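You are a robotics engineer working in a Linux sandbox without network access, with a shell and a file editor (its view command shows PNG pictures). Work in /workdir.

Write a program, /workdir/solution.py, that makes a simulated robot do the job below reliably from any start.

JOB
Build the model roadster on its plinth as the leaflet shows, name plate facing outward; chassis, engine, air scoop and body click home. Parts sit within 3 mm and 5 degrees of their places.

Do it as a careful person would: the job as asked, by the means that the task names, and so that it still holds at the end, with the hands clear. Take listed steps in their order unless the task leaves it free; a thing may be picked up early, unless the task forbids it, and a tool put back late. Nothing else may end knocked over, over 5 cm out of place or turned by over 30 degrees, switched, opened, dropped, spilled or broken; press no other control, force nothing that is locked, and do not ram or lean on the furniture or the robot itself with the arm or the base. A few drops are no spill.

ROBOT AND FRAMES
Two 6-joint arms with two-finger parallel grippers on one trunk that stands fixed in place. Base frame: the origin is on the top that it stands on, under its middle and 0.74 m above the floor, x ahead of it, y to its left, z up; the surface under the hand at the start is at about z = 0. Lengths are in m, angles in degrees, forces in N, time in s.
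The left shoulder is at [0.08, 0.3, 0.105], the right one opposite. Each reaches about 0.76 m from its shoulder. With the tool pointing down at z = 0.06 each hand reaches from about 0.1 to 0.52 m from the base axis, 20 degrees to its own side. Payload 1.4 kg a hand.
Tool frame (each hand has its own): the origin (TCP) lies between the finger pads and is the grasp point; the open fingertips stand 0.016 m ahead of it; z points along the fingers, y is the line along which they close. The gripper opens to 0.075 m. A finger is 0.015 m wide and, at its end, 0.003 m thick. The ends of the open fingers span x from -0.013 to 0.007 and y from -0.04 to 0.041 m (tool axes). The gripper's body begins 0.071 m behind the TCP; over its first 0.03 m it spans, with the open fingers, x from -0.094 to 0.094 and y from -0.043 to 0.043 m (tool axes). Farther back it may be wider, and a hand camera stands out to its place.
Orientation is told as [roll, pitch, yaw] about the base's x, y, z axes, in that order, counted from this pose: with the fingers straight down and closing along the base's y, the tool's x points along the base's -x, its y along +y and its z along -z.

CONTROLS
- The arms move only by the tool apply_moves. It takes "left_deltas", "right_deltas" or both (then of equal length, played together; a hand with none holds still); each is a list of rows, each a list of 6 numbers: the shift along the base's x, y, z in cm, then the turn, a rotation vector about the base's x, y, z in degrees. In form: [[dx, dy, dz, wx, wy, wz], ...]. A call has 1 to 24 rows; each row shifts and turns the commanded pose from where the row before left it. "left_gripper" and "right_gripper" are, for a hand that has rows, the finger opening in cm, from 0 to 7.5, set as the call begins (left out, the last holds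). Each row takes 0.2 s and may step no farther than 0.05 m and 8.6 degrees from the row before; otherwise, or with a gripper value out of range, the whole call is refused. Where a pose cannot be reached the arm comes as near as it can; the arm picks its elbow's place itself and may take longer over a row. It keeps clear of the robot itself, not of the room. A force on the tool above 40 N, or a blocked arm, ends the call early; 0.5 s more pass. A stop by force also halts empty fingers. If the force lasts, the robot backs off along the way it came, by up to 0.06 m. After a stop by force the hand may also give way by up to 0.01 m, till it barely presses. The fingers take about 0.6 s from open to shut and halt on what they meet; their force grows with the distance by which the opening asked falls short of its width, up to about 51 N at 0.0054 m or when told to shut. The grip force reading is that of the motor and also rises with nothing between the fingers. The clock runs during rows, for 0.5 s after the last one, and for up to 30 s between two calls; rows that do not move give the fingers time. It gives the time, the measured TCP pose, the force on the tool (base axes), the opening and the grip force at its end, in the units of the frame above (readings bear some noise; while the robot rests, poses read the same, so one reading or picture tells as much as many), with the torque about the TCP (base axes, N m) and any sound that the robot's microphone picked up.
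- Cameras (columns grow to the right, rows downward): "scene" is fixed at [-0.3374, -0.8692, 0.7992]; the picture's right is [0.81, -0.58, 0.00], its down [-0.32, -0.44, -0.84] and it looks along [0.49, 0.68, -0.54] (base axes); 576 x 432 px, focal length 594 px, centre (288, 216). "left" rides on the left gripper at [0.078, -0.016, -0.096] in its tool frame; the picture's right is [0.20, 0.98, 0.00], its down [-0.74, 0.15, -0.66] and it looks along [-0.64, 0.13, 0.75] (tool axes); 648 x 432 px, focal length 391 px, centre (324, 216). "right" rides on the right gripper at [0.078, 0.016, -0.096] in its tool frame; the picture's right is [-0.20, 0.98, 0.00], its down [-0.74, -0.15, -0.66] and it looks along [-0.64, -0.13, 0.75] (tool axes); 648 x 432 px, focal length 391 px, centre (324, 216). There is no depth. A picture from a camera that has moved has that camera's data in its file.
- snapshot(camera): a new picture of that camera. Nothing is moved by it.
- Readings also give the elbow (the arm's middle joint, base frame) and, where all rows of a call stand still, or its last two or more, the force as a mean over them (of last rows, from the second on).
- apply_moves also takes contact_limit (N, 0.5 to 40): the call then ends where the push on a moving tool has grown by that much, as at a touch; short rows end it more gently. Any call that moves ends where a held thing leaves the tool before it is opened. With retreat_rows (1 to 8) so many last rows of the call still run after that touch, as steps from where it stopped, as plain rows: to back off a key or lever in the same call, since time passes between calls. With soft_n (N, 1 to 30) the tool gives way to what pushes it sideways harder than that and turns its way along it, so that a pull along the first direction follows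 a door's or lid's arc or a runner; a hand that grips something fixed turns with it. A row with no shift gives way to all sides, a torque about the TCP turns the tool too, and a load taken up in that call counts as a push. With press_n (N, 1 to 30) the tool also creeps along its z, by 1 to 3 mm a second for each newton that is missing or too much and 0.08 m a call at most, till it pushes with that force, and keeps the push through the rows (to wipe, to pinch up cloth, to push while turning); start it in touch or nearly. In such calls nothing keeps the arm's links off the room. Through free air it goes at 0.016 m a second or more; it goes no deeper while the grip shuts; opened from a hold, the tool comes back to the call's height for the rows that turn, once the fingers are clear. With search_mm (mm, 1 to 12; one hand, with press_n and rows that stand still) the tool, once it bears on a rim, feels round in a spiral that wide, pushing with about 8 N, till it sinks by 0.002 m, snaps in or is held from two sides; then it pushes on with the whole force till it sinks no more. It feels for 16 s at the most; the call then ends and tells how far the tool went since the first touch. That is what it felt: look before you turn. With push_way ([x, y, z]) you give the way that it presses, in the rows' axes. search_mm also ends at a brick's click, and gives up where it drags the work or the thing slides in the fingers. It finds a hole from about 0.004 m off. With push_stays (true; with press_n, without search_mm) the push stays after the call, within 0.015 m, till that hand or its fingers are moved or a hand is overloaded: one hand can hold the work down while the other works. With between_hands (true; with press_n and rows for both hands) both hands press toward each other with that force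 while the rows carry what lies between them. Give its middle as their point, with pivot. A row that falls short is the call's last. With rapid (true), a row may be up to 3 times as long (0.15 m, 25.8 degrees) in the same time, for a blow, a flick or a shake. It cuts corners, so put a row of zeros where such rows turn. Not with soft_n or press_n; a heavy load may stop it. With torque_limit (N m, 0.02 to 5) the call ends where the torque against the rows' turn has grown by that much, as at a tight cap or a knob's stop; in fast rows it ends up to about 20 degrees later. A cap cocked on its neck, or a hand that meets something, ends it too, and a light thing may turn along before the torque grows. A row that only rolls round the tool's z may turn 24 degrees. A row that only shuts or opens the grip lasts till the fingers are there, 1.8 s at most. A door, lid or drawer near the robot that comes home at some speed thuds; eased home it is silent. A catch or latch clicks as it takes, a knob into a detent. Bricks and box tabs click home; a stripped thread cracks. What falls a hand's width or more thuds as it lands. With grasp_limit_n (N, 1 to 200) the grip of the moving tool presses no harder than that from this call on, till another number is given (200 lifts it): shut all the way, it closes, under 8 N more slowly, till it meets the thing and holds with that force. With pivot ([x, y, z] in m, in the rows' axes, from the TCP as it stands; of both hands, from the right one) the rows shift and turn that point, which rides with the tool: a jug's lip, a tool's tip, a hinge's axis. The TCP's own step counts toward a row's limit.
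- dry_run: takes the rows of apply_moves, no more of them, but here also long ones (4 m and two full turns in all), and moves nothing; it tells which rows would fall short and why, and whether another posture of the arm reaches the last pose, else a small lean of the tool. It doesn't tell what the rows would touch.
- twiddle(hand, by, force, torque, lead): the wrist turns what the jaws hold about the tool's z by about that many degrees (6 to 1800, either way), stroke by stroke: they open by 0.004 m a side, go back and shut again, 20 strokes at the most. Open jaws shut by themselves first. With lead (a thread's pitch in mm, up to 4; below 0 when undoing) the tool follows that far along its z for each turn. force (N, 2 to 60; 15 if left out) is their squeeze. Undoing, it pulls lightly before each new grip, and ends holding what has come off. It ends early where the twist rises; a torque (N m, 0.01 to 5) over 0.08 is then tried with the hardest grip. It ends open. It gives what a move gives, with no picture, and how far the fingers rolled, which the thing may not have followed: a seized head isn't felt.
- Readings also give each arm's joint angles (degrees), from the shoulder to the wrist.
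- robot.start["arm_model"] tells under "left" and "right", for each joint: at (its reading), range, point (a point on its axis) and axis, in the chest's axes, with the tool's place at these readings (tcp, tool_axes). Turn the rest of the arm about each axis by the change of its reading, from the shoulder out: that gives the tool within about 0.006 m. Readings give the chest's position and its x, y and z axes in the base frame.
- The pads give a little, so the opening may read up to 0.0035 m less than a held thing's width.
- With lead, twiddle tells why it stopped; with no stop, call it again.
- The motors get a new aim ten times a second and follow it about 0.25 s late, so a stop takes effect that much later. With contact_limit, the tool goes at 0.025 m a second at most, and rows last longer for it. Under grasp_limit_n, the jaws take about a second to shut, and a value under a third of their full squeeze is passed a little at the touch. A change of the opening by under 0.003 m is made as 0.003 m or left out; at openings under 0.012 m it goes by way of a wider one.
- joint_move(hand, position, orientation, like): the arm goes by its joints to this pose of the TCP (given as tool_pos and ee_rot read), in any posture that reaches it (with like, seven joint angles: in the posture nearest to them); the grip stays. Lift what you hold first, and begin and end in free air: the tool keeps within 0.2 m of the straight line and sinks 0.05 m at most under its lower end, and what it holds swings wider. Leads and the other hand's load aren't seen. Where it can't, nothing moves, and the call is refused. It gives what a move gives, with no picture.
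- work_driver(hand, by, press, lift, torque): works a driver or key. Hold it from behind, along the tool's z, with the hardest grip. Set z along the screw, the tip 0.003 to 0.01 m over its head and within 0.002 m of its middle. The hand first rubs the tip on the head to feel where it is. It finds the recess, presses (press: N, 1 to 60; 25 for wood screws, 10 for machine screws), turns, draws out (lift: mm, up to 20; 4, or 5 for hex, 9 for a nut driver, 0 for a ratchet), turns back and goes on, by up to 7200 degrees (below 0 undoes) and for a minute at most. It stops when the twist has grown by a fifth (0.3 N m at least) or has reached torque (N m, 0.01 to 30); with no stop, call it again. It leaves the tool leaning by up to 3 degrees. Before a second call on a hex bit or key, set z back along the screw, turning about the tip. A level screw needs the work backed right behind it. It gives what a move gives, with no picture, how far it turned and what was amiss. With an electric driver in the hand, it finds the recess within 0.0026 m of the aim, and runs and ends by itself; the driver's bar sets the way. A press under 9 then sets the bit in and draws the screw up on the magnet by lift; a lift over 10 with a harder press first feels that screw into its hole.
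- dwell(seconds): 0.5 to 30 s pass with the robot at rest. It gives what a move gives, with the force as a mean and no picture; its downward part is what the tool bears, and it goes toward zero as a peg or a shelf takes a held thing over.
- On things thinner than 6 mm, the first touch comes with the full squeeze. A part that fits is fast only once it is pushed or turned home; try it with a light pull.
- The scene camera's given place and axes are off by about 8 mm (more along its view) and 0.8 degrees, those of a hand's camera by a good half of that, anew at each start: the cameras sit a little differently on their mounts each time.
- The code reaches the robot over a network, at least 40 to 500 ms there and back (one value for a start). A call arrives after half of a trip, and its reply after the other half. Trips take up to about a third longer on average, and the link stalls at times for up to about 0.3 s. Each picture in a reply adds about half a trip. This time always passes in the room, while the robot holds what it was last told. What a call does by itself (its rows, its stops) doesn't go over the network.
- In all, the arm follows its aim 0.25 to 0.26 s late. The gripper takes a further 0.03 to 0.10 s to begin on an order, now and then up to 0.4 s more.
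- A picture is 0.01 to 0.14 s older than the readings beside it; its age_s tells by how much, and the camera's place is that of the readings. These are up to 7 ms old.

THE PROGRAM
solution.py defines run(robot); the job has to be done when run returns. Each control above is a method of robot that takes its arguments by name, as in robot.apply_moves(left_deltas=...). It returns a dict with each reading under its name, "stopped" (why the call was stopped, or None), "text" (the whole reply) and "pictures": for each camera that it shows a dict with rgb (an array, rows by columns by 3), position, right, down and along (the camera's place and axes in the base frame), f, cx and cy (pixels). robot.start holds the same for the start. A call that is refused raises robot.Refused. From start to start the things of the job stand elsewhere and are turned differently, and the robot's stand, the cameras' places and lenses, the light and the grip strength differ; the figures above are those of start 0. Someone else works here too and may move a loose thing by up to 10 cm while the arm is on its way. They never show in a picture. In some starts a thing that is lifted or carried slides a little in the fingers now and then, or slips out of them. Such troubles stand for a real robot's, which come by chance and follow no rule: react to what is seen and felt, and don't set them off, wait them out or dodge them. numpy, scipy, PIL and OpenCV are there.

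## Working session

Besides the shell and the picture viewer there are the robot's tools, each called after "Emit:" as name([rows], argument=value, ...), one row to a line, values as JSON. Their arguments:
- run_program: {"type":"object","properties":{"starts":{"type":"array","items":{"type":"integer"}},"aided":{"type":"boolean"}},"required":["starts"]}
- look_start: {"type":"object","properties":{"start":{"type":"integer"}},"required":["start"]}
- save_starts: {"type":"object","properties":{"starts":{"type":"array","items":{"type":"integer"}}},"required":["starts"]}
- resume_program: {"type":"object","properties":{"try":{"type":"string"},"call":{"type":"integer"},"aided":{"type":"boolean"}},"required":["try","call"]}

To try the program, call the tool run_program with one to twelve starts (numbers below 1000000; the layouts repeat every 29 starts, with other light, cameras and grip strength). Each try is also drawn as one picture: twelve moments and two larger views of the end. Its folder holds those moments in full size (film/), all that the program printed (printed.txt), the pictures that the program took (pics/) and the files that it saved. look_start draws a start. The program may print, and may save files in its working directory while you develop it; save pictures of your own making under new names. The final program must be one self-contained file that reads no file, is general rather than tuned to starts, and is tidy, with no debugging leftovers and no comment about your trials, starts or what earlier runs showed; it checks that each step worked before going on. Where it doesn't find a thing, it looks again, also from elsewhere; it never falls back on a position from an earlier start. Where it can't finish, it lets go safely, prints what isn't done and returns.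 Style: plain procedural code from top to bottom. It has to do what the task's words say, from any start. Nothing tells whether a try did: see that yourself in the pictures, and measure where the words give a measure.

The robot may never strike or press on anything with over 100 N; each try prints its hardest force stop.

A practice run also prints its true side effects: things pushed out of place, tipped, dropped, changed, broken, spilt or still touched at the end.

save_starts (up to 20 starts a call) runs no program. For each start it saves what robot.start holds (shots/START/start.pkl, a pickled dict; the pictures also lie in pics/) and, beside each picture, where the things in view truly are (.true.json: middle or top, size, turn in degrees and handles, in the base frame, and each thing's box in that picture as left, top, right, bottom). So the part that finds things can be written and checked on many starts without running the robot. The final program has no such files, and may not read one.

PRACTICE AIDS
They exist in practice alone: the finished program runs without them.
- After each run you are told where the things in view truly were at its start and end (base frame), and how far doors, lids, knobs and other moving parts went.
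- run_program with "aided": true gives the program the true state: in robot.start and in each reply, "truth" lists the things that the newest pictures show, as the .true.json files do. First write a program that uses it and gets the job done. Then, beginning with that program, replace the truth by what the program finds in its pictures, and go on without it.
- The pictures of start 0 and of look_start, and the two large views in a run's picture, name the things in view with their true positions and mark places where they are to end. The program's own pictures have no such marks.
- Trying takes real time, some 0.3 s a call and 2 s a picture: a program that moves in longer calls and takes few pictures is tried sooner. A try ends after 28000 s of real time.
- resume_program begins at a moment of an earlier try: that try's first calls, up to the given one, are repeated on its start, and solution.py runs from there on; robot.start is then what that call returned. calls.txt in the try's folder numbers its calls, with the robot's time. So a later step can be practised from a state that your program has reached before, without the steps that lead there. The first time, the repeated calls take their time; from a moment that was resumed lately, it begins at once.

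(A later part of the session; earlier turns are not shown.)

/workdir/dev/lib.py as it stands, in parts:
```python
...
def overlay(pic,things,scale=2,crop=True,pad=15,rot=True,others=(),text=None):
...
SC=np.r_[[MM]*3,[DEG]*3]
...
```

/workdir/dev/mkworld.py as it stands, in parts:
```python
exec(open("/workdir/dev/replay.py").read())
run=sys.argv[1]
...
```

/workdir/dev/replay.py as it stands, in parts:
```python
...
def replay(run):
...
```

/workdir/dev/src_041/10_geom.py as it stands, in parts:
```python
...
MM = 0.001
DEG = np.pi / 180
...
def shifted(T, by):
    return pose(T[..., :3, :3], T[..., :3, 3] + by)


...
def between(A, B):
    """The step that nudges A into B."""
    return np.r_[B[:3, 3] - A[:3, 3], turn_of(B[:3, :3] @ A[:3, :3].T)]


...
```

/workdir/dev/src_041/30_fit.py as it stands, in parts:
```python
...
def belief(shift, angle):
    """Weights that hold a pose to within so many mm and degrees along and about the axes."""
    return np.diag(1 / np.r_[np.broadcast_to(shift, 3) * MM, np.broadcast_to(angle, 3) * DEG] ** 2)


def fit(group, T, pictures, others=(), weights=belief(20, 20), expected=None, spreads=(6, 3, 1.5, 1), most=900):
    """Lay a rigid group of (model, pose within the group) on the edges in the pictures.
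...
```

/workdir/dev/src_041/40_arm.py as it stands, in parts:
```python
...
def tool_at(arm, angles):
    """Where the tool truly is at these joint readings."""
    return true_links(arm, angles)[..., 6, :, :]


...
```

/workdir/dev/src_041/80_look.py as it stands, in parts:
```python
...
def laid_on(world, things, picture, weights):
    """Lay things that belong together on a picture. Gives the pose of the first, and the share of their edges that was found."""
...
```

```bash
cd /workdir; python - <<'E'
L=[l.split() for l in open('runs/041_start175/calls.txt')]
L=[l for l in L if l[0].isdigit()]
s=''
for l in L:
    n=int(l[0])
    if 670<n<1110:
        s+={'apply_moves':'m','snapshot':f' [{n}:{l[1]}] ','dry_run':'D'}.get(l[3],l[3])
print(s)
E
cat src/40_arm.py; cat dev/tail.py
```

```text
mmmm [675:1488.1] m [677:1493.1] mmmmmmm [685:1505.1] m [687:1510.2] m [689:1513.6] mm [692:1533.0] mmmmmmmmmmmm [705:1549.3] mDmDmDmDmm [716:1571.0] mmmmmmmmm [726:1585.6] m [728:1590.7] mmm [732:1606.7] mmm [736:1633.6] mmmmmmmmm [746:1647.3] mDmDmDmDmm [757:1669.1] mmmmmmmmm [767:1683.5] m [769:1689.2] mmm [773:1705.2] mmm [777:1730.2] mmmmmmmm [786:1743.8] mmm [790:1756.7] mmm [794:1772.3] mm [797:1793.0] mmmmmmm [805:1805.6] m [807:1808.9] mm [810:1817.3] mm [813:1855.3] mmmmmmmmmmm [825:1873.6] m [827:1878.8] m [829:1882.2] mm [832:1901.4] mmmmmmmmmmm [844:1916.9] mDmDmDmDmm [855:1938.5] mmmmmmmmm [865:1952.8] m [867:1958.3] mm [870:1965.9] m [872:1981.2] mmmmmmmmmm [883:1995.6] mmmm [888:2007.6] mm [891:2016.2] mmmmmmmmm [901:2030.5] m [903:2035.9] mm [906:2043.4] m [908:2059.1] mmmmmmmmmmmmm [922:2076.3] mDmDmDmDmm [933:2099.4] mmmmmmmmm [943:2113.6] m [945:2119.1] mm [948:2126.6] m [950:2142.1] mmmmmmmmm [960:2155.4] mmmm [965:2167.5] mmmmmDmDmmmmDmDm [982:2186.7] m [984:2191.4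] mmm [988:2205.2] mmm [992:2221.7] m [994:2225.6] m [996:2260.0] mmmmmm [1003:2270.6] mm [1006:2278.3] mmmmmmmmm [1016:2291.3] mm [1019:2302.9] mDm [1023:2312.7] Dmmm [1028:2330.8] mmDm [1033:2344.3] Dm [1036:2363.3] mmmmmmmmm [1046:2376.7] mmm [1050:2386.1] mm [1053:2394.3] mmmmmmmmm [1063:2408.7] mm [1066:2418.4] mmm [1070:2431.9] mmDm [1075:2448.2] DmDm [1080:2459.3] Dm [1083:2495.5] mmmmmmmmm [1093:2508.9] m [1095:2512.1] mmmmmmmm [1104:2525.2] mmm [1108:2537.8] m


# ---------------------------------------------------------------- the arms' geometry

SIDES = {"left": 1, "right": -1}
DOWNWARD = np.diag([-1.0, 1.0, -1.0])
LINKS = ((2, (0.02, 0, 0)), (1, (0, 0, 0.264)), (1, (0.245, 0, 0.06)), (1, (0, 0, -0.074)), (0, (0, 0, 0)),
         (2, (-0.044, 0, -0.1663)))
MASSES = np.array([0, 1.4, 1.0, 0.45, 0.4, 0.8])
LOWEST = np.radians([-148, -88, -66, -178, -88, -118])
HIGHEST = np.radians([148, 118, 85, -2, 88, 118])
STIFFNESS = np.array([80, 80, 80, 10, 10, 10.0])


def shoulder(side):
    return np.array([0.06, 0.3 * side, 0.105])


def links(side, angles):
    """Poses of the six links and of the tool."""
    T = np.zeros(angles.shape[:-1] + (7, 4, 4))
    T[..., 3, 3] = 1
    R, p = np.eye(3), shoulder(side)
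    for k, (axis, length) in enumerate(LINKS):
        R = R @ spin(axis, angles[..., k])
        T[..., k, :3, :3], T[..., k, :3, 3] = R, p
        p = p + R @ length
    T[..., 6, :3, :3], T[..., 6, :3, 3] = R @ DOWNWARD, p
    return T


def joint_axes(frames):
    return np.stack([frames[..., k, :3, axis] for k, (axis, _) in enumerate(LINKS)], -2)


def gravity_torques(frames):
    origins = frames[..., :3, 3]
    middles = (origins[..., :-1, :] + origins[..., 1:, :]) / 2
    mass = np.cumsum(MASSES[::-1])[::-1]
    moment = np.flip(np.cumsum(np.flip(middles * MASSES[:, None], -2), -2), -2) - origins[..., :-1, :] * mass[:, None]
    return (np.cross(moment, -9.81 * UP) * joint_axes(frames)).sum(-1)


def solve(side, T):
    """Joint angles for tool poses; nan where the arm is too short."""
    R = T[..., :3, :3]
    wrist = T[..., :3, 3] - R @ DOWNWARD @ LINKS[5][1] - shoulder(side)
    swing = np.arctan2(wrist[..., 1], wrist[..., 0])
    M = spin(2, -swing) @ R @ DOWNWARD
    pitch = np.arctan2(M[..., 0, 2], M[..., 2, 2])
    out = np.hypot(wrist[..., 0], wrist[..., 1]) - 0.02 + 0.074 * np.sin(pitch)
    high = wrist[..., 2] + 0.074 * np.cos(pitch)
    upper, fore = 0.264, np.hypot(0.245, 0.06)
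    cosine = (out ** 2 + high ** 2 - upper ** 2 - fore ** 2) / (2 * upper * fore)
    bend = np.arccos(np.where(np.abs(cosine) < 1, cosine, np.nan))
    lean = np.arctan2(out, high) - np.arctan2(fore * np.sin(bend), upper + fore * np.cos(bend))
    elbow = bend - np.arctan2(0.245, 0.06)
    return np.stack([swing, lean, elbow, pitch - lean - elbow, np.arcsin(np.clip(-M[..., 1, 2], -1, 1)),
                     np.arctan2(M[..., 1, 0], M[..., 1, 1])], -1)


def leeway(angles):
    """Degrees left to the nearest joint limit."""
    return np.nan_to_num(np.minimum(angles - LOWEST, HIGHEST - angles).min(-1) / DEG, nan=-99)


def offsets(arm, angles):
    """By how much the joints truly stand off their readings."""
    return arm["errors"][6:12] + arm["errors"][12:18] * gravity_torques(links(arm["side"], angles))


def mountings(arm):
    """The corrections at the foot of the arm and at its tool."""
    foot = pose(p=shoulder(arm["side"]))
    return nudged(foot, arm["errors"][:6]) @ inv(foot), nudged(np.eye(4), arm["errors"][18:])


def true_links(arm, angles):
    foot, tip = mountings(arm)
    frames = foot @ links(arm["side"], angles + offsets(arm, angles))
    frames[..., 6, :, :] = frames[..., 6, :, :] @ tip
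    return frames


def tool_at(arm, angles):
    """Where the tool truly is at these joint readings."""
    return true_links(arm, angles)[..., 6, :, :]


def angles_for(arm, T):
    """The joint readings that truly bring the tool to these poses."""
    foot, tip = mountings(arm)
    angles = solve(arm["side"], inv(foot) @ T @ inv(tip))
    return angles - offsets(arm, angles - arm["errors"][6:12])


def arm_balls(arm, angles):
    """Middles and radii of balls that fill the arm from the gripper's body back."""
    balls = [(6, (x, y, -0.08), 0.012) for x in (-0.084, -0.04, 0.0) for y in both(0.034)]
    balls += [(6, (0.081, -0.016 * arm["side"], -0.102), 0.02), (6, (0.04, -0.01 * arm["side"], -0.112), 0.018),
              (6, (-0.044, 0, -0.105), 0.034), (6, (-0.044, 0, -0.14), 0.034), (4, (0, 0, 0), 0.04),
              (3, (0.05, 0, -0.074), 0.04), (3, (0.04, 0, -0.02), 0.035), (3, (0, 0, 0), 0.045)]
    balls += [(2, (x, 0, 0.06), 0.04) for x in (0.06, 0.12, 0.18)] + [(1, (0, 0, z), 0.045) for z in (0.264, 0.2, 0.13, 0.065, 0)]
    link, place, radius = map(np.array, zip(*balls))
    frames = true_links(arm, angles)[..., link, :, :]
    return np.einsum("...kij,kj->...ki", frames[..., :3, :3], place) + frames[..., :3, 3], radius


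def finger_skin():
    """Points all over one finger, closest together at its tip."""
    z, near, far, a, b = np.array(FINGER[::-1], float).T
    points = []
    for level in (16, 13, 10, 6.5, 3, -1, -5, -10, -15, -21, -28, -36, -44, -52, -61, -70):
        x0, x1, t0, t1 = (np.interp(level, z, v) for v in (near, far, a, b))
        for t in np.linspace(0, 1, int((x0 - x1) / (4 + (16 - level) / 8)) + 2):
            points += [(x0 + t * (x1 - x0), y, level) for y in (0.035 * (16 - level), t0 + t * (t1 - t0))]
    return np.array(points) * MM


SKIN = finger_skin()


def finger_points(opening):
    """Points all over the two fingers, in the tool frame."""
    points = SKIN + (0, opening / 2, 0)
    return np.vstack([points, points * (1, -1, 1)])


def off_line(points, a, b):
    """Distance of points from the stretch between a and b."""
    way, reach = np.subtract(b, a), points - a
    t = ((reach * way).sum(-1) / (way * way).sum(-1)).clip(0, 1)
    return np.linalg.norm(reach - t[..., None] * way, axis=-1)


def whole_arm(arm, angles, opening):
    """Balls that fill the arm and its fingers."""
    middles, radii = arm_balls(arm, angles)
    fingers = carry_each(tool_at(arm, angles), finger_points(opening)[::7])
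    return np.concatenate([middles, fingers], -2), np.r_[radii, np.full(fingers.shape[-2], 0.004)]


def own_room(arm, angles, opening):
    """For each row of joint angles the gap between the hand and the robot's own upper arm, feet and mast."""
    middles, radii = whole_arm(arm, angles, opening)
    hand, hand_radii = np.delete(middles, slice(14, 22), 1), np.delete(radii, slice(14, 22))
    upper, foot = true_links(arm, angles)[:, None, 1:3, :3, 3], shoulder(arm["side"])
    spare = np.min([off_line(hand, foot * (1, 1, 0), foot) - 0.068,
                    off_line(hand, upper[..., 0, :], upper[..., 1, :]) - 0.055,
                    off_line(np.abs(hand), (0.06, 0.2, 0), (0.06, 0.4, 0)) - 0.055,
                    off_line(hand, (0, 0, 0), (0, 0, 0.03)) - 0.07], 0)
    return np.minimum((spare - hand_radii).min(1), (off_line(middles, (0, 0, 0), (0, 0, 0.8)) - radii - 0.043).min(1))


def jacobian(arm, angles, point):
    """How each joint moves and turns what the tool holds at this point."""
    frames = true_links(arm, angles)
    axes = joint_axes(frames)
    return np.c_[np.cross(axes, point - frames[:6, :3, 3]), axes].T


# ======== dev
import pickle,time,os
np.set_printoptions(precision=1,suppress=True,linewidth=200)
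SC=np.r_[[MM]*3,[DEG]*3]
_L=open('log.txt','w');_n=[0];_W={}
def log(*a):
    r=_W.get('robot');print(f"[{_W.get('calls',0)} {time.process_time():.0f}s]",*a,file=_L,flush=True)
def draw(pic,things,others=(),size=420,pad=25):
    im=(255*(pic['rgb'][:,:,::-1]/255.)**.7).astype(np.uint8)
    P=[project(pic,carry(T,m['edge'][outline(pic,m,T,list(things)+list(others),1200)]))[0] for m,T in things]
    A=np.vstack([project(pic,carry(T,m['corners']))[0] for m,T in things]).clip(0,(647,431))
    x0,y0=np.maximum(A.min(0)-pad,0).astype(int);x1,y1=(A.max(0)+pad).astype(int);im=im[y0:y1,x0:x1]
    sc=size/max(im.shape[:2]);im=cv2.resize(im,None,fx=sc,fy=sc,interpolation=cv2.INTER_CUBIC)
    for k,p in enumerate(P):
        for u,v in ((p-[x0,y0]+.5)*sc-.5): cv2.circle(im,(int(u*16),int(v*16)),6,[(0,255,0),(255,0,255),(0,255,255),(255,255,0)][k%4],-1,cv2.LINE_8,4)
    return cv2.rotate(im,cv2.ROTATE_180)
def save(tag,im):
    _n[0]+=1;os.makedirs('o',exist_ok=True);cv2.putText(im,f'{_n[0]} {tag}',(3,14),0,.45,(0,0,0),3);cv2.putText(im,f'{_n[0]} {tag}',(3,14),0,.45,(0,255,255));cv2.imwrite(f'o/{_n[0]:03d}.jpg',im,[1,92]);return f'#{_n[0]}'
def slim(p): return dict({k:p[k] for k in('pose','f','centre','opening','angles')},rgb=cv2.imencode('.png',p['rgb'])[1],hand=p['arm']['hand'],grey=p['arm']['grey'],mount=p['arm']['mount'])
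def dump(**k):
    k['errors']={a['hand']:a['errors'] for a in _W['world']['arms']};k['things']=[{a:b for a,b in t.items() if a!='model'} for t in _W['world']['things']];pickle.dump(k,open(f'o/{_n[0]:03d}.pkl','wb'))
def odd(text): return [l for l in text.split('\n') if l and not l.startswith(('left_','right_','clock','chest')) and 'allow a turn' not in l and 'stops so far' not in l and 'every row is in reach' not in l]
def where(m,T): return (carry(T,m['middle'])/MM).round(),'yaw',round(heading(T)/DEG),'up',T[2,:3].round(2).tolist()
def note(tag,*a):
    if tag=='inspect':
        th,views,found,raw=a;T=found[0][2];ims=[draw(v,[(th['model'],T)],size=260,pad=12) for v in views]
        s=save(th['kind'],np.hstack([np.pad(i,((0,262-i.shape[0]),(0,2),(0,0))) for i in ims]));dump(tag=tag,kind=th['kind'],pics=[slim(v) for v in raw],T=T,T0=th['pose'])
        log('inspect',th['kind'],s,*where(th['model'],T),[(round(float(w),2),int(gap_between(th['model'],B,T)[1]/DEG)) for w,_,B in found[:4]],round(found[0][1],1))
    elif tag=='refit':
        things,pic,T,found,others=a;D=T@inv(things[0]['pose']);s=save('refit '+things[0]['kind'],draw(pic,[(t['model'],D@t['pose']) for t in things],others,600 if things[0]['kind']=='plinth' else 420));dump(tag=tag,pics=[slim(pic)],T=T,kinds=[t['kind'] for t in things])
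        log('  refit',things[0]['kind'],s,round(found,2),between(things[0]['pose'],T)/SC)
    elif tag=='load':
        th,pics,T,found,d,others,tool,held,bite=a;ims=[draw(p,[(th['model'],T)],others,pad=45) for p in pics];s=save('load',np.hstack([np.pad(i,((0,422-i.shape[0]),(0,2),(0,0))) for i in ims]));dump(tag=tag,pics=[slim(p) for p in pics],T=T,kind=th['kind'],tool=tool,held=held,bite=bite);log('  load'+'2'*(len(pics)>1),s,round(found,2),d/SC)
    elif tag=='slip':
        th,pics,others,fs=a
        if pics:
            ims=[draw(p,[(th['model'],th['pose'])],others) for p in pics];s=save('slip',np.hstack([np.pad(i,((0,422-i.shape[0]),(0,2),(0,0))) for i in ims]));dump(tag=tag,pics=[slim(p) for p in pics],kind=th['kind'])
        log('SLIP',th['kind'],s if pics else '',len(pics),[round(float(abs(unit(p['pose'][:3,3]-th['pose'][:3,3])@th['pose'][:3,1])),2) for p in pics],[(round(float(a),2),float(b)) for a,b in sorted(fs)[::-1][:3]])
    elif tag=='gripped': log('  gripped',round(a[0]['opening']/MM,1),'of',round(a[1]['width']/MM,1),between(np.eye(4),a[2])/SC)
    elif tag=='hover': log('  hover',a[0]/SC)
    elif tag=='down': log('  down',a[2],int(a[3]),a[1]/SC,round(a[0]['opening']/MM,1))
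    elif tag=='survey': _W['world']=a[0];log('survey',[(t['kind'][:5],*(middle_of(t)[:2]/MM).round().astype(int).tolist()) for t in a[0]['things'] if not t['built']])
    elif tag=='plan':
        th,leg=a;tl=lambda T:int(np.arccos(np.clip(-(T@leg['grasp'])[2,2],-1,1))/DEG)
        log('PLAN',th['kind'],*(['none'] if leg is None else [leg['arm']['hand'],'final' if leg['final'] else ('lay-by',where(th['model'],leg['target'])),'width',round(leg['width']/MM),'tilt',tl(th['pose']),tl(leg['target'])]))
    elif tag=='check':
        world,th,pics,goal,fs=a;s=save('check',draw(pics[-1],[(th['model'],th['pose'])],bodies(car_of(world))));dump(tag=tag,pics=[slim(p) for p in pics],T=th['pose'],kind=th['kind'],goal=goal)
        log('  check',s,[round(float(f),2) for f in fs],between(goal,like(th['model'],th['pose'],goal))/SC)
    else: log(tag,*a)
class Proxy:
    def __init__(s,r): s.r=r;s.start=r.start;s.Refused=r.Refused
    def __getattr__(s,n):
        def f(*a,**k):
            r=getattr(s.r,n)(*a,**k);_W['calls']=_W.get('calls',0)+1
            _W['pics']=_W.get('pics',0)+(n=='snapshot')
            if _W['pics']>400: raise StopIteration
            if n!='snapshot' and (odd(r['text']) or r['stopped']): log('   !!',odd(r['text']),r['stopped'])
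            if r.get('truth'): _W['truth']=r['truth']
            return r
        return f
_run=run
def run(robot):
    try: _run(Proxy(robot))
    except StopIteration: log('CAPPED')
    except Exception:
        import traceback;log(traceback.format_exc());raise
    log('END',_W['pics']);cv2.imwrite('end.jpg',robot.snapshot(camera='scene')['pictures']['scene']['rgb'][:,:,::-1])
```

```bash
cd /workdir; sed -n 1,94p src/20_parts.py | grep -n -A14 "def plate_shape\|def windscreen_shape\|def plinth_shape"; grep -n -A22 "^def lowered\|^def relief\|^def place_for\|^def poses_of" src/*.py | cut -d- -f3- | head -130
```

```text
8:def plinth_shape():
9-    pieces = [(block(both(114.3), (-74.3, 59.3), (0, 14)), "slate", "sharp"),
10-              (block(both(30), both(18.7), (14, 38), 2), "slate", "sharp"),
11-              (block(both(31.9), around(-66, 5.85), (14, 22)), "slate", "sharp"),
12-              (block(both(27.3), around(-66, 2.2), (14, 22)), "any", "hole")]
13-    return pieces + [(block(around(x, 1.65), around(y, 8.2), (14, 16.3)), "slate", "sharp")
14-                     for x in (-70.9, -45.3, 54.3, 77.9) for y in both(38.5)]
15-
16-
17-def axle_shape(radius, width):
18-    pieces = [(lathe([(-32, 3), (32, 3)], 1, sides=12), "chrome", "smooth")]
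19-    for s in (-1, 1):
20-        tyre = [(32, radius - 1.5), (33.5, radius), (30.5 + width, radius), (32 + width, radius - 1.5)]
21-        hub = [(31.9, 0.625 * radius), (32.1 + width, 0.625 * radius)]
22-        pieces += [(lathe([(s * y, r) for y, r in tyre], 1, sides=24), "black", "smooth"),
--
81:def windscreen_shape():
82-    return [(block(both(1.9), both(24), (10, 28)), "chrome", "sharp"),
83-            (block(both(1.9), both(22.4), (11.6, 26.4)), "any", "hole"),
84-            (block(both(1.9), both(15), (0, 10)), "chrome", "sharp")]
85-
86-
87:def plate_shape():
88-    return [(block(both(27), both(2), (0.6, 26)), "gold", "sharp")]
89-
90-
91-def chassis_board_shape():
92-    rails = [block(around(x, half), around(5 + s * gap, 1.5), (6, 8.5))
93-             for x, half, gap in ((-64, 41, 12), (60, 47, 13)) for s in (-1, 1)]
94-    return [(box, "wood", "sharp") for box in [block(both(120), both(110), (0, 6))] + rails]
src/60_find.py:17:def relief(things, all_of_them=False):
    """Height map, a mm to the cell, of what a loose part may lie on, or of all things."""
    heights = np.zeros((700, 1200), np.float32)
    solids = [carry(thing["pose"], corners) for thing in things if all_of_them or thing["built"] or thing["kind"] in FLOORS
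              for corners in thing["model"]["solids"][: 1 if "board" in thing["kind"] and not all_of_them else None]]
    for corners in sorted(solids, key=lambda c: c[:, 2].max()):
        cells = np.rint(corners[:, 1::-1] / MM + (600, 0)).astype(np.int32)
        cv2.fillConvexPoly(heights, cv2.convexHull(cells), corners[:, 2].max())
    return heights


def height_at(heights, points):
    cells = (points[..., :2] / MM + (0.5, 600.5)).astype(int)
    return heights[cells[..., 0].clip(0, 699), cells[..., 1].clip(0, 1199)]


src/60_find.py:33:def lowered(model, poses, heights):
    """The poses let down until they touch, and how far their weight is above the highest ground beneath."""
    feet = carry_each(poses, model["feet"])
    ground = height_at(heights, feet)
    poses = shifted(poses, (ground - feet[..., 2]).max(-1)[..., None] * UP)
    return poses, carry_each(poses, model["weight"])[..., 2] - ground.max(-1)


def likely_places(model, views, heights, count, strict=False):
    """Places on the table where the views agree on the model's main paint. Unless strict, it may be hidden in some."""
    paint = np.bincount(model["paint"][model["paint"] != ANY]).argmax()
    size = np.ptp(model["corners"], axis=0)
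    points = np.float32(np.dstack([FIELD, height_at(heights, FIELD) + min(size[2] / 2, 0.012)]))
    gains, telling = zip(*[evidence(view, points, paint) for view in views])
    heat = (np.sum(np.maximum(gains, -1 if strict else -0.2), 0) / (np.sum(telling, 0) + 1)).astype(np.float32)
    heat, blur = (cv2.GaussianBlur(heat, (0, 0), 1) if strict else heat).clip(0), np.median(size) / 0.012
    heat = cv2.GaussianBlur(heat, (0, 0), blur) - 0.7 * cv2.GaussianBlur(heat, (0, 0), 2 * model["radius"] / 0.006)
    peaks = np.argwhere((heat == cv2.dilate(heat, np.ones((9, 9)))) & (heat > max(0.3 * heat.max(), 0.005)))
    return [np.float64(points[i, j]) for i, j in sorted(peaks, key=lambda at: -heat[at[0], at[1]])[:count]]


def best_views(views, model, point, count):
    """The views that show most of what lies at this point, and largest."""

src/60_find.py:187:def place_for(things, step):
    """Where a step's part belongs, going by where its floor lies."""
    *place, degrees = step[2]
    return things[FLOORS.index(step[1])]["pose"] @ pose(spin(2, degrees * DEG), np.multiply(place, MM))


src/60_find.py:193:def poses_of(kind, steps, things):
    """Where these steps have parts of this kind."""
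    return [place_for(things, step) for step in steps if step[0] == kind]


def guesses(kind, point, views, things, scene, count, by_edges):
    """Poses of a part that may lie at this point, as (merit, whole views, pose), best first."""
    model = KIT[kind]
    rests = model["rests"][np.r_[0, 0, :len(model["rests"])]]
    turns = (spin(2, np.arange(16) * 22.5 * DEG + CHANCE.uniform())[:, None] @ rests).reshape(-1, 3, 3)
    anchors = (model["spot"][CHANCE.integers(len(model["spot"]), size=len(turns))] + model["middle"]) / 2
    begins = pose(turns, point - (turns @ anchors[..., None])[..., 0])
    racks, places = ([T for T in poses_of(kind, steps, things) if np.linalg.norm(T[:3, 3] - point) < 0.04]
                     for steps in (RACKS, STEPS))
    found = [(worth + 0.1, shown, T) for worth, shown, T in judged(model, racks, views, scene, 2, belief((3, 3, 0.7), 1))]
    found += judged(model, places, views, scene, 2, belief(2, 4))
    ring = point + spin(2, np.arange(16) * 22.5 * DEG)[:, 0] * model["radius"] * np.resize((0.2, 0.6), (16, 1))
    cluttered = (height_at(scene["clutter"], ring) - height_at(scene["heights"], ring)).max() > 0.004
    for heights in [scene["heights"]] + [scene["clutter"]] * int(cluttered):
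        poses = climb(model, begins, views, heights, np.geomspace(0.3 * model["radius"], 0.6 * MM, 9), 24, by_edges=by_edges)
        found += judged(model, poses, views, scene, count)
    return sorted(found, key=lambda guess: -guess[0])
```

```bash
cd /workdir/dev; cat > /tmp/c.py <<'E'
exec(open("/workdir/dev/replay.py").read())
w,fs,get=replay('041_start175')
ims=[]
for n in ('950_','1029_','1115_'):
    f=[f for f in fs if '/'+n in f][0];p=get(f,.053);a=p['arm'];B=w['things'][1]
    T,fo=laid_on(w,[B],p,belief((3, 3, 1), (0.5, 0.5, 1.5)));print(n,'board',fo,between(B['pose'],T)/SC,'angles',p['angles']/DEG,'cam',p['pose'][:3,3]/MM)
    tool=tool_at(a,p['angles']);print(' tool',tool[:3,3]/MM,'z',tool[:3,2],'tilt',np.arccos(-tool[2,2])/DEG)
    ims.append(overlay(p,[(B['model'],T)],1.5,False))
cv2.imwrite('/tmp/m0.jpg',np.vstack([np.hstack(ims[:2]),np.hstack([ims[2],ims[2]*0])]))
E
time python /tmp/c.py; cat ../src/30_fit.py
```

```text
950_ board 0.29195496 [ 1.491  2.184  0.381  0.29  -0.073  0.148] angles [ 36.987 -27.6    69.716 -88.773 -29.558 -25.159] cam [ 186.004 -179.072   28.838]
 tool [ 308.025 -187.247   45.033] z [ 0.825  0.025 -0.565] tilt 55.58758044032849
1029_ board 0.4621874 [-1.227  0.421  1.036 -0.196 -0.256  0.556] angles [ 38.386 -27.903  70.721 -90.178 -31.494 -25.228] cam [ 185.033 -178.248   25.855]
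 tool [ 306.635 -186.516   44.902] z [ 0.837  0.019 -0.546] tilt 56.883351496688796
1115_ board 0.28290054 [-1.423 -0.67   0.343  0.473 -0.292 -0.928] angles [ 36.246 -26.364  66.055 -83.478 -27.901 -25.816] cam [ 185.896 -177.144   38.845]
 tool [ 308.601 -185.052   48.806] z [ 0.795  0.024 -0.607] tilt 52.641266702937195


# ---------------------------------------------------------------- fitting shapes to pictures

def lens(picture, points):
    """Columns, rows and depths of points."""
    points = np.asarray(points)
    R, eye = picture["pose"][:3, :3], picture["pose"][:3, 3]
    x, y, z = R.T.astype(points.dtype) @ points.reshape(-1, 3).T - (eye @ R).astype(points.dtype)[:, None]
    scale = float(picture["f"]) / np.maximum(z, 0.001)
    u, v = x * scale + float(picture["centre"][0]), y * scale + float(picture["centre"][1])
    return [a.reshape(points.shape[:-1]) for a in (u, v, z)]


def project(picture, points):
    """Pixels and depths of points."""
    u, v, depth = lens(picture, points)
    return np.stack([u, v], -1), depth


def sight(picture, pixels):
    """Directions of the rays through pixels."""
    flat = (np.asarray(pixels, float) - picture["centre"]) / picture["f"]
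    return unit(np.concatenate([flat, np.ones_like(flat[..., :1])], -1) @ picture["pose"][:3, :3].T)


def pixel_of(picture, points):
    """Flat indices of the pixels of points, held within the picture."""
    u, v, _ = lens(picture, points)
    rows, columns = picture["free"].shape
    return (v + 0.5).clip(0, rows - 1).astype(np.int32) * columns + (u + 0.5).clip(0, columns - 1).astype(np.int32)


def in_view(picture, points):
    """Which points fall inside the picture and beside the gripper."""
    return picture["free"].take(pixel_of(picture, points))


def unhidden(picture, points, things):
    seen = in_view(picture, points)
    for model, T in things:
        index = np.flatnonzero(seen)
        seen[index] = ~hidden_by(model, T, points[index], picture["pose"][:3, 3])
    return seen


def outline(picture, model, T, things, most=900):
    """Indices of the model's edge points that show in the picture."""
    to_eye = unit(carry(inv(T), picture["pose"][:3, 3]) - model["edge"])
    left, right = (to_eye * model["left"]).sum(1), (to_eye * model["right"]).sum(1)
    hollow = model["hole"][model["piece"]]
    shows = (left * right < 0) | model["crease"] & (hollow | (np.minimum(left, right) > 0.05))
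    index = np.flatnonzero(shows & (np.abs((to_eye * model["way"]).sum(1)) < 0.97))
    index = index[in_view(picture, carry(T, model["edge"][index]))]
    index = index[np.linspace(0, len(index) - 1, min(most, len(index))).astype(int)]
    return index[unhidden(picture, carry(T, model["edge"][index]), things)]


def edge_profile(picture, points, ways, reach):
    """Edge strength across each edge point, with the offsets in pixels and the directions across."""
    pixels, _ = project(picture, points)
    along = unit(project(picture, points + ways * MM)[0] - pixels)
    across = np.c_[-along[:, 1], along[:, 0]]
    offsets = np.arange(-reach - 1, reach + 1.1, 0.5, dtype=np.float32)
    grid = [np.float32(pixels[:, [k]]) + offsets * np.float32(across[:, [k]]) for k in (0, 1)]
    tone = sum(cv2.remap(picture["tone"], grid[0] + np.float32(s * along[:, [0]]), grid[1] + np.float32(s * along[:, [1]]),
                         cv2.INTER_LINEAR, borderMode=cv2.BORDER_REPLICATE).astype(np.float32) for s in (-0.8, 0.8))
    change = (tone[:, 2:] - tone[:, :-2]) / 512
    return np.sqrt(np.square(change) @ np.ones(3, np.float32)), offsets[1:-1], across, pixels


def match_edges(picture, points, ways, spread):
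    """For each edge point the offset to the picture's edge nearby, and the weight of that match."""
    strength, offsets, across, pixels = edge_profile(picture, points, ways, int(2.5 * spread + 2))
    before, middle, after = strength[:, :-2], strength[:, 1:-1], strength[:, 2:]
    peak = (middle >= before) & (middle > after)
    place = offsets[1:-1] + 0.25 * (before - after) / np.minimum(before + after - 2 * middle, -1e-6)
    clear = np.maximum(middle - 1, 0)
    likely = peak * clear / (clear + 4) * np.exp(-0.5 * (np.where(peak, place, 0) / spread) ** 2)
    likely = likely ** 2
    total = likely.sum(1)
    offset = (likely * np.where(peak, place, 0)).sum(1) / np.maximum(total, 1e-9)
    return offset, np.sqrt(likely.max(1)), across, pixels


def pixel_gain(picture, points, across):
    """Pixels moved across an edge for each metre that its point moves."""
    R = picture["pose"][:3, :3]
    local = (points - picture["pose"][:3, 3]) @ R
    gain = np.c_[across, -(across * local[:, :2]).sum(1) / local[:, 2]] * picture["f"] / local[:, [2]]
    return gain @ R.T


def belief(shift, angle):
    """Weights that hold a pose to within so many mm and degrees along and about the axes."""
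    return np.diag(1 / np.r_[np.broadcast_to(shift, 3) * MM, np.broadcast_to(angle, 3) * DEG] ** 2)


def fit(group, T, pictures, others=(), weights=belief(20, 20), expected=None, spreads=(6, 3, 1.5, 1), most=900):
    """Lay a rigid group of (model, pose within the group) on the edges in the pictures.

    Returns the pose, the share of its edges that were found, and how firmly they hold it.
    """
    expected = T if expected is None else expected
    found, firmness = 0.0, np.zeros((6, 6))
    for spread in spreads:
        things = [(model, T @ L) for model, L in group] + list(others)
        views = []
        for picture in pictures:
            picked = [(model, L, outline(picture, model, T @ L, things, most)) for model, L in group]
            points = np.vstack([carry(L, model["edge"][i]) for model, L, i in picked])
            ways = np.vstack([model["way"][i] @ L[:3, :3].T for model, L, i in picked])
            if len(points) > 5:
                views.append((picture, points, ways))
        if not views:
            return T, 0.0, firmness
        for _ in range(4):
            firmness, pull, matched = np.zeros((6, 6)), np.zeros(6), []
            for picture, local, ways in views:
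                points = carry(T, local)
                offset, weight, across, _ = match_edges(picture, points, ways @ T[:3, :3].T, spread)
                gain = pixel_gain(picture, points, across)
                J = np.c_[gain, np.cross(points - T[:3, 3], gain)]
                matched.append(weight)
                weight = weight / (4 + spread ** 2)
                firmness += J.T @ (J * weight[:, None])
                pull += J.T @ (weight * offset)
            step = np.linalg.solve(firmness + weights, 1.3 * pull + weights @ between(T, expected))
            T = nudged(T, step)
            found = np.concatenate(matched).mean()
            if np.abs(step[:3]).max() < 0.02 * MM * spread and np.abs(step[3:]).max() < 0.05 * DEG * spread:
                break
    return T, found, firmness
real	0m11.044s
user	0m10.013s
sys	0m0.334s
```

View /tmp/m0.jpg

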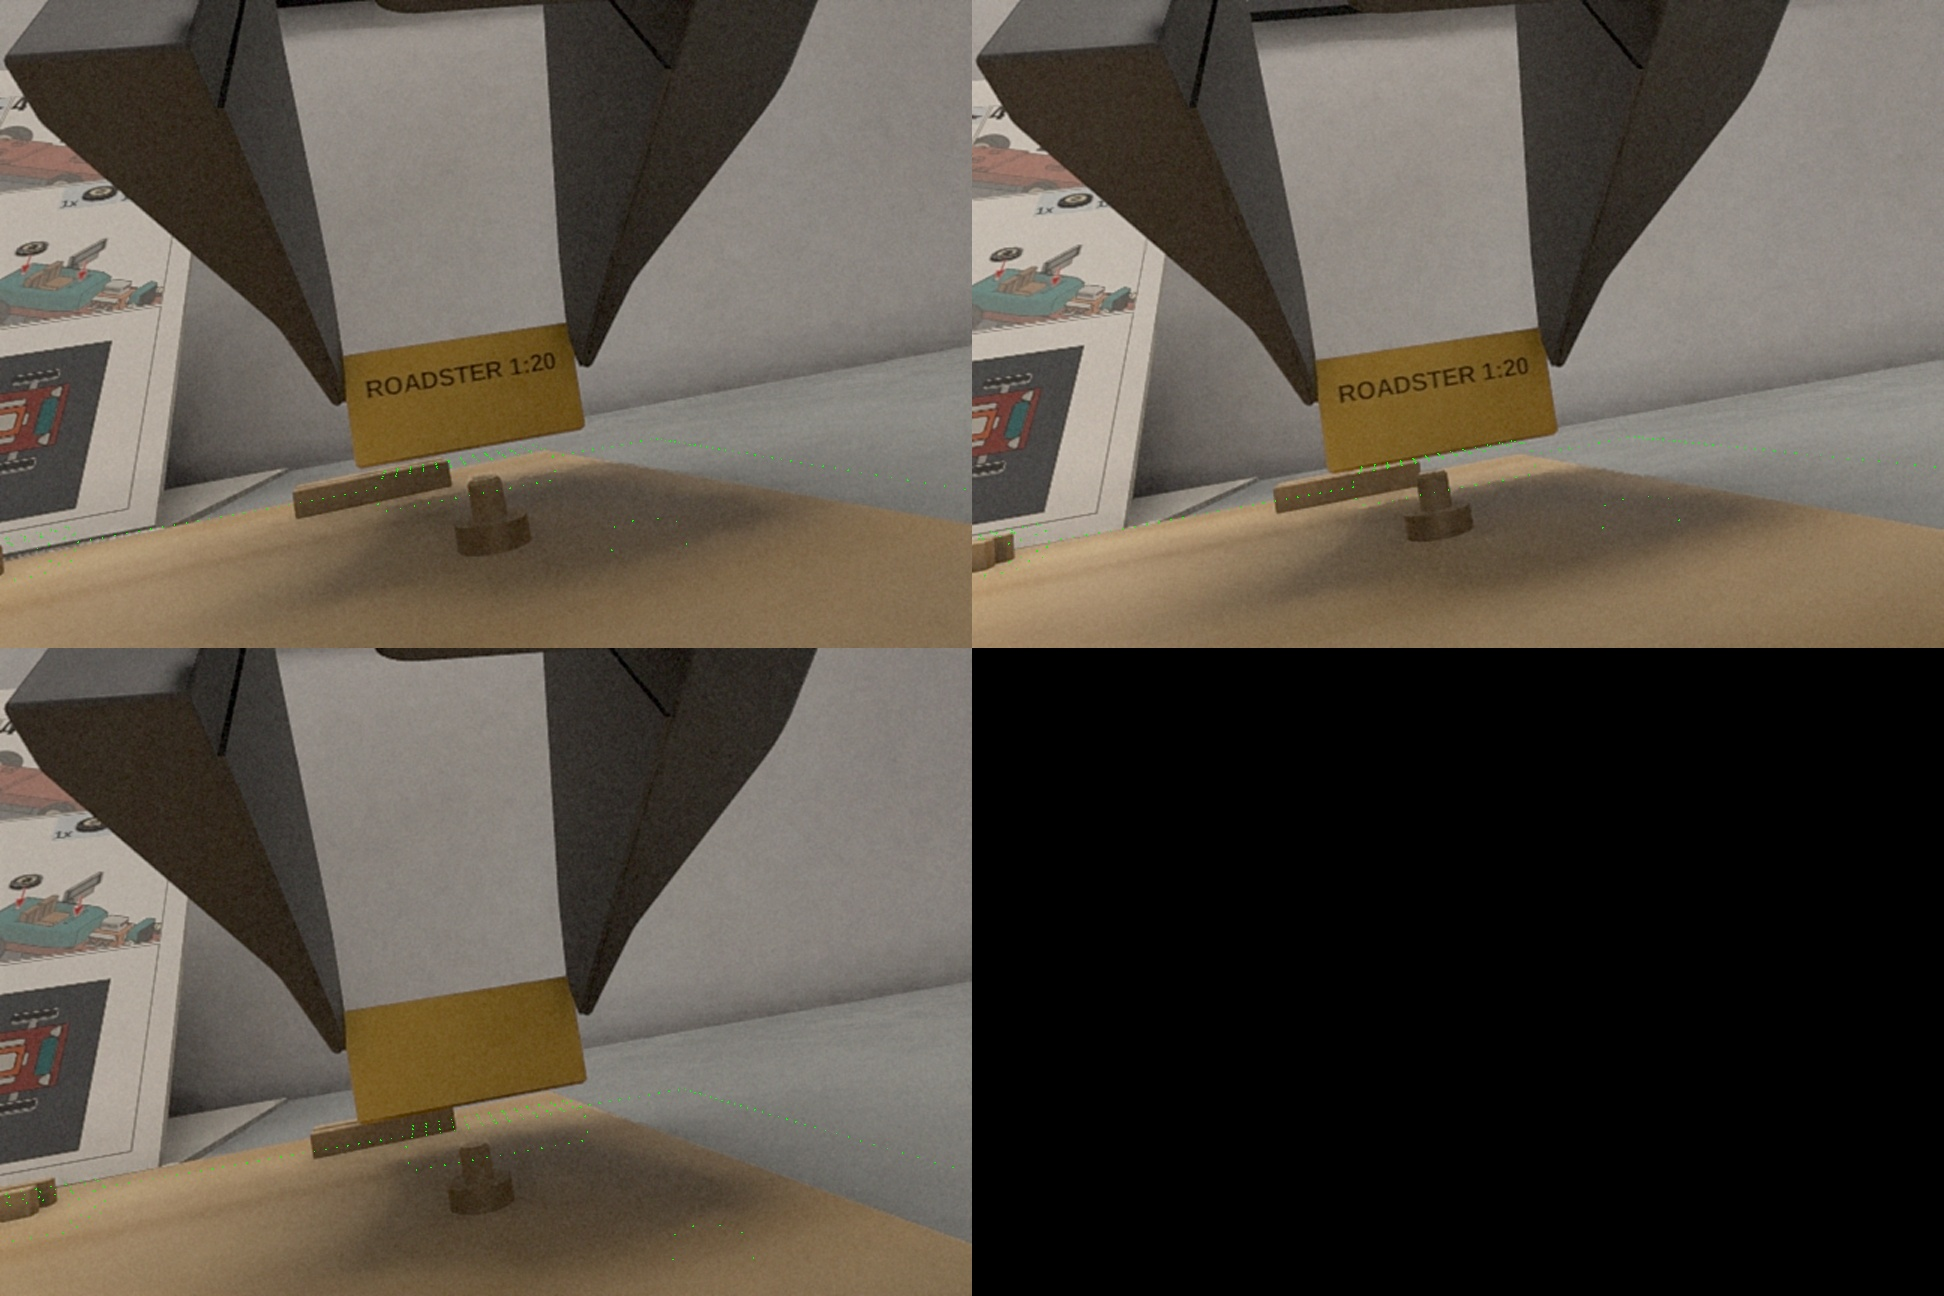

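```bash
cd /workdir/dev; ls ../runs/041_start175/film; cat > /tmp/c.py <<'E'
exec(open("/workdir/dev/replay.py").read())
w,fs,get=replay('041_start175')
B=w['things'][1]
for f in fs:
    n=int(os.path.basename(f).split('_')[0])
    if n not in (412,449,452,464,476,485,615,624,713,721,723,732,734,742,749,762,774,786,794,826,836,846,857,874,886,893,934,945,950,953,1029,1046,1048,1060,1101,1115,1170,1213,1258): continue
    p=get(f,None)
    fits=[fit([(B['model'],np.eye(4))],shifted(B['pose'],(x*MM,y*MM,0)),[p],(),belief((10,10,1),(.5,.5,3)),None,(6,3,1.5),200) for x in (-16,-8,0,8,16) for y in (-8,0,8,16,24)]
    T,fo,_=max(fits,key=lambda o:o[1]);print(os.path.basename(f),round(fo,2),(between(B['pose'],T)/SC).round(1),(p['angles']/DEG).round(),flush=True)
E
time python /tmp/c.py
```

```text
00_0s.png
01_51s.png
02_137s.png
03_257s.png
04_431s.png
05_667s.png
06_967s.png
07_1200s.png
08_1483s.png
09_1953s.png
10_2403s.png
11_2901s.png
412_right.png 0.69 [-0.6 -1.  -0.1  0.  -0.2  0.2] [ -5.  13.  22. -39.  39. -15.]
449_right.png 0.69 [ 0.6 -0.4  0.1  0.   0.1  0.1] [ 34. -13.  34. -19.  14.  82.]
452_right.png 0.6 [ 0.9 -0.9 -0.4  0.   0.2  0.4] [  5. -34.  64. -47.  49.  61.]
464_right.png 0.62 [ 1.5  2.6 -0.8 -0.2  0.5 -0.6] [ 15. -35.  63. -57.  45.  46.]
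476_right.png 0.73 [-2.8  5.2 -0.3 -0.   0.  -2.6] [  6. -32.  60. -57.  24. -61.]
485_right.png 0.62 [ 0.3  4.1  0.6  0.3  0.4 -1.9] [ 26.   1.  22. -18.  15.  91.]
615_right.png 0.77 [-0.6  5.5  0.3  0.3 -0.  -2.6] [ -7.  10.  28. -16.  36.  25.]
624_right.png 0.75 [-2.   5.4 -0.5 -0.3  0.3 -2.9] [ 22. -37.  54. -38.  -5. -66.]
713_right.png 0.78 [-1.6  5.6  0.  -0.   0.  -2.7] [ -9. -11.  45. -46.  36. -29.]
721_right.png 0.75 [-0.9  5.3  0.7  0.1 -0.1 -2.7] [ 16.   5.  17. -15.  14. 102.]
723_right.png 0.49 [-0.   3.1  0.4 -0.  -0.1 -1.3] [ 16.  20.   5. -20.   0. -21.]
732_right.png 0.49 [-0.4  3.   0.2 -0.   0.1 -1.4] [ 17.  20.   7. -23.  -1. -22.]
734_right.png 0.6 [-2.5  2.5 -0.5  0.3 -0.3 -1.5] [  9.  27.   1. -24.   7. -90.]
742_right.png 0.49 [-0.5  2.1 -0.6  0.  -0.1 -0.7] [ 26.   8.  21. -42. -17. -98.]
749_right.png 0.71 [-1.1  4.7  1.1 -0.2 -0.  -3.1] [ -5.  38.  -4. -17.  35. -71.]
762_right.png 0.74 [-1.3  5.4  1.2 -0.2 -0.3 -3. ] [ -2.  36.  -1. -21.  37. -75.]
774_right.png 0.7 [ 8.4 21.3  0.7 -0.1 -0.3  0.5] [  2.  31.   2. -24.  25. -82.]
786_right.png 0.76 [ 8.5 20.4  1.2  0.1 -0.2  0.9] [ 16.  24.  -3. -18.  15.  86.]
794_right.png 0.72 [ 7.5 21.7  0.9 -0.1 -0.4  0.7] [ -5.  37.  -2. -18.  35. -71.]
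826_right.png 0.25 [-0.5 21.1  0.1  0.1 -0.1  1.2] [ 20.   4.  27. -51.  -5. -64.]
836_right.png 0.27 [11.2 14.7  0.1 -0.  -0.   3.5] [ -5.  39.  -5. -16.  35. -69.]
846_right.png 0.25 [ 7.4 23.7  0.  -0.  -0.   1.1] [ -1.   8.  31. -58.  34. -39.]
857_right.png 0.27 [ 6.  14.  -0.2  0.1  0.   1.7] [ -5.  35.   1. -21.  36. -74.]
874_right.png 0.28 [ 7.5 10.8  0.1 -0.   0.   0.1] [ 14.  26.  -1. -20.   0. -97.]
886_right.png 0.44 [ 6.6 20.7  0.2 -0.1  0.3  1.2] [ 27.   7.  23. -42. -18. -99.]
893_right.png 0.66 [ 3.  18.1  1.2 -0.2 -0.2  4.3] [ -1.  46. -17. -12.  35. -71.]
934_right.png 0.37 [19.8 22.3  0.4 -0.1 -0.1  1.3] [ -1.  45. -16. -13.  35. -72.]
945_right.png 0.41 [18.7 23.   0.6 -0.3 -0.1  2.8] [  2.  45. -14. -16.  37. -76.]
950_right.png 0.68 [19.9 15.4 -0.8  0.1  0.3  6.7] [ 37. -28.  70. -89. -30. -25.]
953_right.png 0.4 [19.1 22.5  0.4 -0.1 -0.1  2.1] [  3.  42. -11. -18.  34. -78.]
1029_right.png 0.74 [27.7 19.8 -1.1 -0.   0.1  4.4] [ 38. -28.  71. -90. -31. -25.]
1046_right.png 0.45 [14.5 19.5 -0.2 -0.   0.5  3.5] [ 22. -19.  42. -43.  -6. -66.]
1048_right.png 0.52 [ 3.4 18.3  0.2  0.3 -0.1  3.7] [-16.  24.  19.  -9.  41. -99.]
1060_right.png 0.36 [16.  20.9 -0.2  0.2  0.3  1.9] [ 20.  13.  15. -23.   0. -20.]
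1101_right.png 0.5 [18.4 20.1  0.1  0.  -0.2  3.5] [ 18.  10.  36. -24.  34. -61.]
1115_right.png 0.66 [30.3 21.5 -0.8 -0.5  0.1  4.4] [ 36. -26.  66. -83. -28. -26.]
1170_right.png 0.52 [17.7 19.8  0.2  0.4 -0.1  3.9] [ 44.  -8.  32. -31. -11. -46.]
1213_right.png 0.36 [ 0.  19.7  0.5 -0.3 -0.4  1.2] [ 29. -13.  36. -23.  14.  73.]
1258_right.png 0.35 [-0.2 18.8  0.2  0.1 -0.4  2.1] [ 33.  -4.  28. -22.  15.  85.]
real	0m48.698s
user	0m43.437s
sys	0m0.356s
```

```bash
cd /workdir/runs; for d in 0[2-4]*; do if [ -f $d/log.txt ]; then n=$(grep -c "PLAN \(windscreen\|name plate\).*width \(48\|54\)" $d/log.txt); g=$(grep -c "PLAN" $d/log.txt); if [ $n -gt 0 ]; then echo "== $d $n of $g: $(cat $d/printed.txt | tail -1 | cut -c1-80)"; grep "PLAN \(windscreen\|name plate\)" $d/log.txt | cut -c1-190 | head -8; fi; fi; done | head -150; ls | wc -l
```

```text
== 025_start17 1 of 22: The roadster is built.
[1005 539s] PLAN windscreen right final width 4 tilt 14 15 cost 1.1
[1043 565s] PLAN name plate right ('lay-by', (array([ 364., -242.,   19.]), 'yaw', 89, 'up', [-0.0, 0.0, 1.0])) width 4 tilt 0 0 cost 7.7
[1072 568s] PLAN name plate right final width 54 tilt 15 14 cost 2.5
== 027_start65 1 of 16: The roadster is built.
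[548 266s] PLAN windscreen right final width 4 tilt 14 14 cost 1.2
[593 291s] PLAN name plate right ('lay-by', (array([ 466., -238.,   19.]), 'yaw', 88, 'up', [-0.0, -0.0, 1.0])) width 4 tilt 0 0 cost 9.0
[642 306s] PLAN name plate right final width 54 tilt 22 22 cost 3.5
== 027_start80 8 of 20: The roadster is built.
[538 195s] PLAN windscreen right final width 48 tilt 9 21 cost 3.0
[599 266s] PLAN windscreen right ('lay-by', (array([ 311., -178.,    8.]), 'yaw', -64, 'up', [1.0, 0.0, 0.0])) width 48 tilt 2 30 cost 26.5
[635 323s] PLAN windscreen right ('lay-by', (array([ 269., -178.,    8.]), 'yaw', 125, 'up', [1.0, 0.0, 0.0])) width 48 tilt 2 30 cost 26.8
[662 337s] PLAN windscreen right final width 48 tilt 37 52 cost 12.6
[746 388s] PLAN windscreen left ('lay-by', (array([271., 373.,   8.]), 'yaw', -44, 'up', [1.0, 0.0, 0.0])) width 48 tilt 16 14 cost 27.8
[780 396s] PLAN windscreen left final width 48 tilt 37 52 cost 12.7
[805 402s] PLAN windscreen left final width 48 tilt 37 52 cost 12.3
[828 410s] PLAN windscreen left final width 48 tilt 37 52 cost 13.0
== 029_start104 1 of 19: The roadster is built.
[813 533s] PLAN windscreen right final width 4 tilt 15 14
[854 580s] PLAN name plate right ('lay-by', (array([ 363., -242.,   19.]), 'yaw', 89, 'up', [-0.0, 0.0, 1.0])) width 4 tilt 0 0
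[877 586s] PLAN name plate right final width 54 tilt 15 14
== 031_start133 1 of 17: The roadster is built.
[625 273s] PLAN windscreen right final width 4 tilt 15 15
[663 328s] PLAN name plate right ('lay-by', (array([ 364., -241.,   19.]), 'yaw', 89, 'up', [0.0, -0.0, 1.0])) width 4 tilt 0 0
[704 339s] PLAN name plate right final width 54 tilt 15 14
== 031_start134 1 of 19: The roadster is built.
[827 424s] PLAN windscreen right final width 48 tilt 18 22
[890 453s] PLAN name plate right final width 4 tilt 30 30
== 031_start138 1 of 27: 
[692 290s] PLAN windscreen right final width 48 tilt 20 22
[764 323s] PLAN windscreen right final width 4 tilt 28 30
[813 350s] PLAN name plate right final width 4 tilt 15 14
== 032_start123 2 of 16: The roadster is built.
[538 218s] PLAN windscreen right final width 4 tilt 15 14
[586 242s] PLAN name plate right ('lay-by', (array([ 467., -239.,   19.]), 'yaw', 88, 'up', [0.0, 0.0, 1.0])) width 4 tilt 4 0
[641 261s] PLAN name plate right final width 54 tilt 22 22
[727 290s] PLAN name plate right final width 54 tilt 30 29
== 040_start152 1 of 15: The roadster is built.
[561 264s] PLAN windscreen right final width 4 tilt 14 14
[611 290s] PLAN name plate right ('lay-by', (array([ 467., -239.,   19.]), 'yaw', 88, 'up', [-0.0, 0.0, 1.0])) width 4 tilt 0 0
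[661 310s] PLAN name plate right final width 54 tilt 21 22
== 040_start162 5 of 22: The roadster is built.
[739 402s] PLAN windscreen right final width 4 tilt 14 15
[784 442s] PLAN name plate right ('lay-by', (array([ 364., -242.,   19.]), 'yaw', 89, 'up', [0.0, 0.0, 1.0])) width 4 tilt 0 0
[832 829s] PLAN name plate right ('lay-by', (array([ 279., -191.,   18.]), 'yaw', -133, 'up', [0.06, 0.79, -0.61])) width 54 tilt 30 30
[865 841s] PLAN name plate right ('lay-by', (array([ 364., -242.,   19.]), 'yaw', 89, 'up', [0.0, -0.0, 1.0])) width 54 tilt 37 52
[896 871s] PLAN name plate right ('lay-by', (array([ 279., -217.,    9.]), 'yaw', -7, 'up', [0.0, 1.0, 0.0])) width 54 tilt 0 0
[932 883s] PLAN name plate right ('lay-by', (array([ 364., -242.,   19.]), 'yaw', 89, 'up', [0.0, -0.0, 1.0])) width 54 tilt 37 52
[981 890s] PLAN name plate right final width 54 tilt 14 14
147
```

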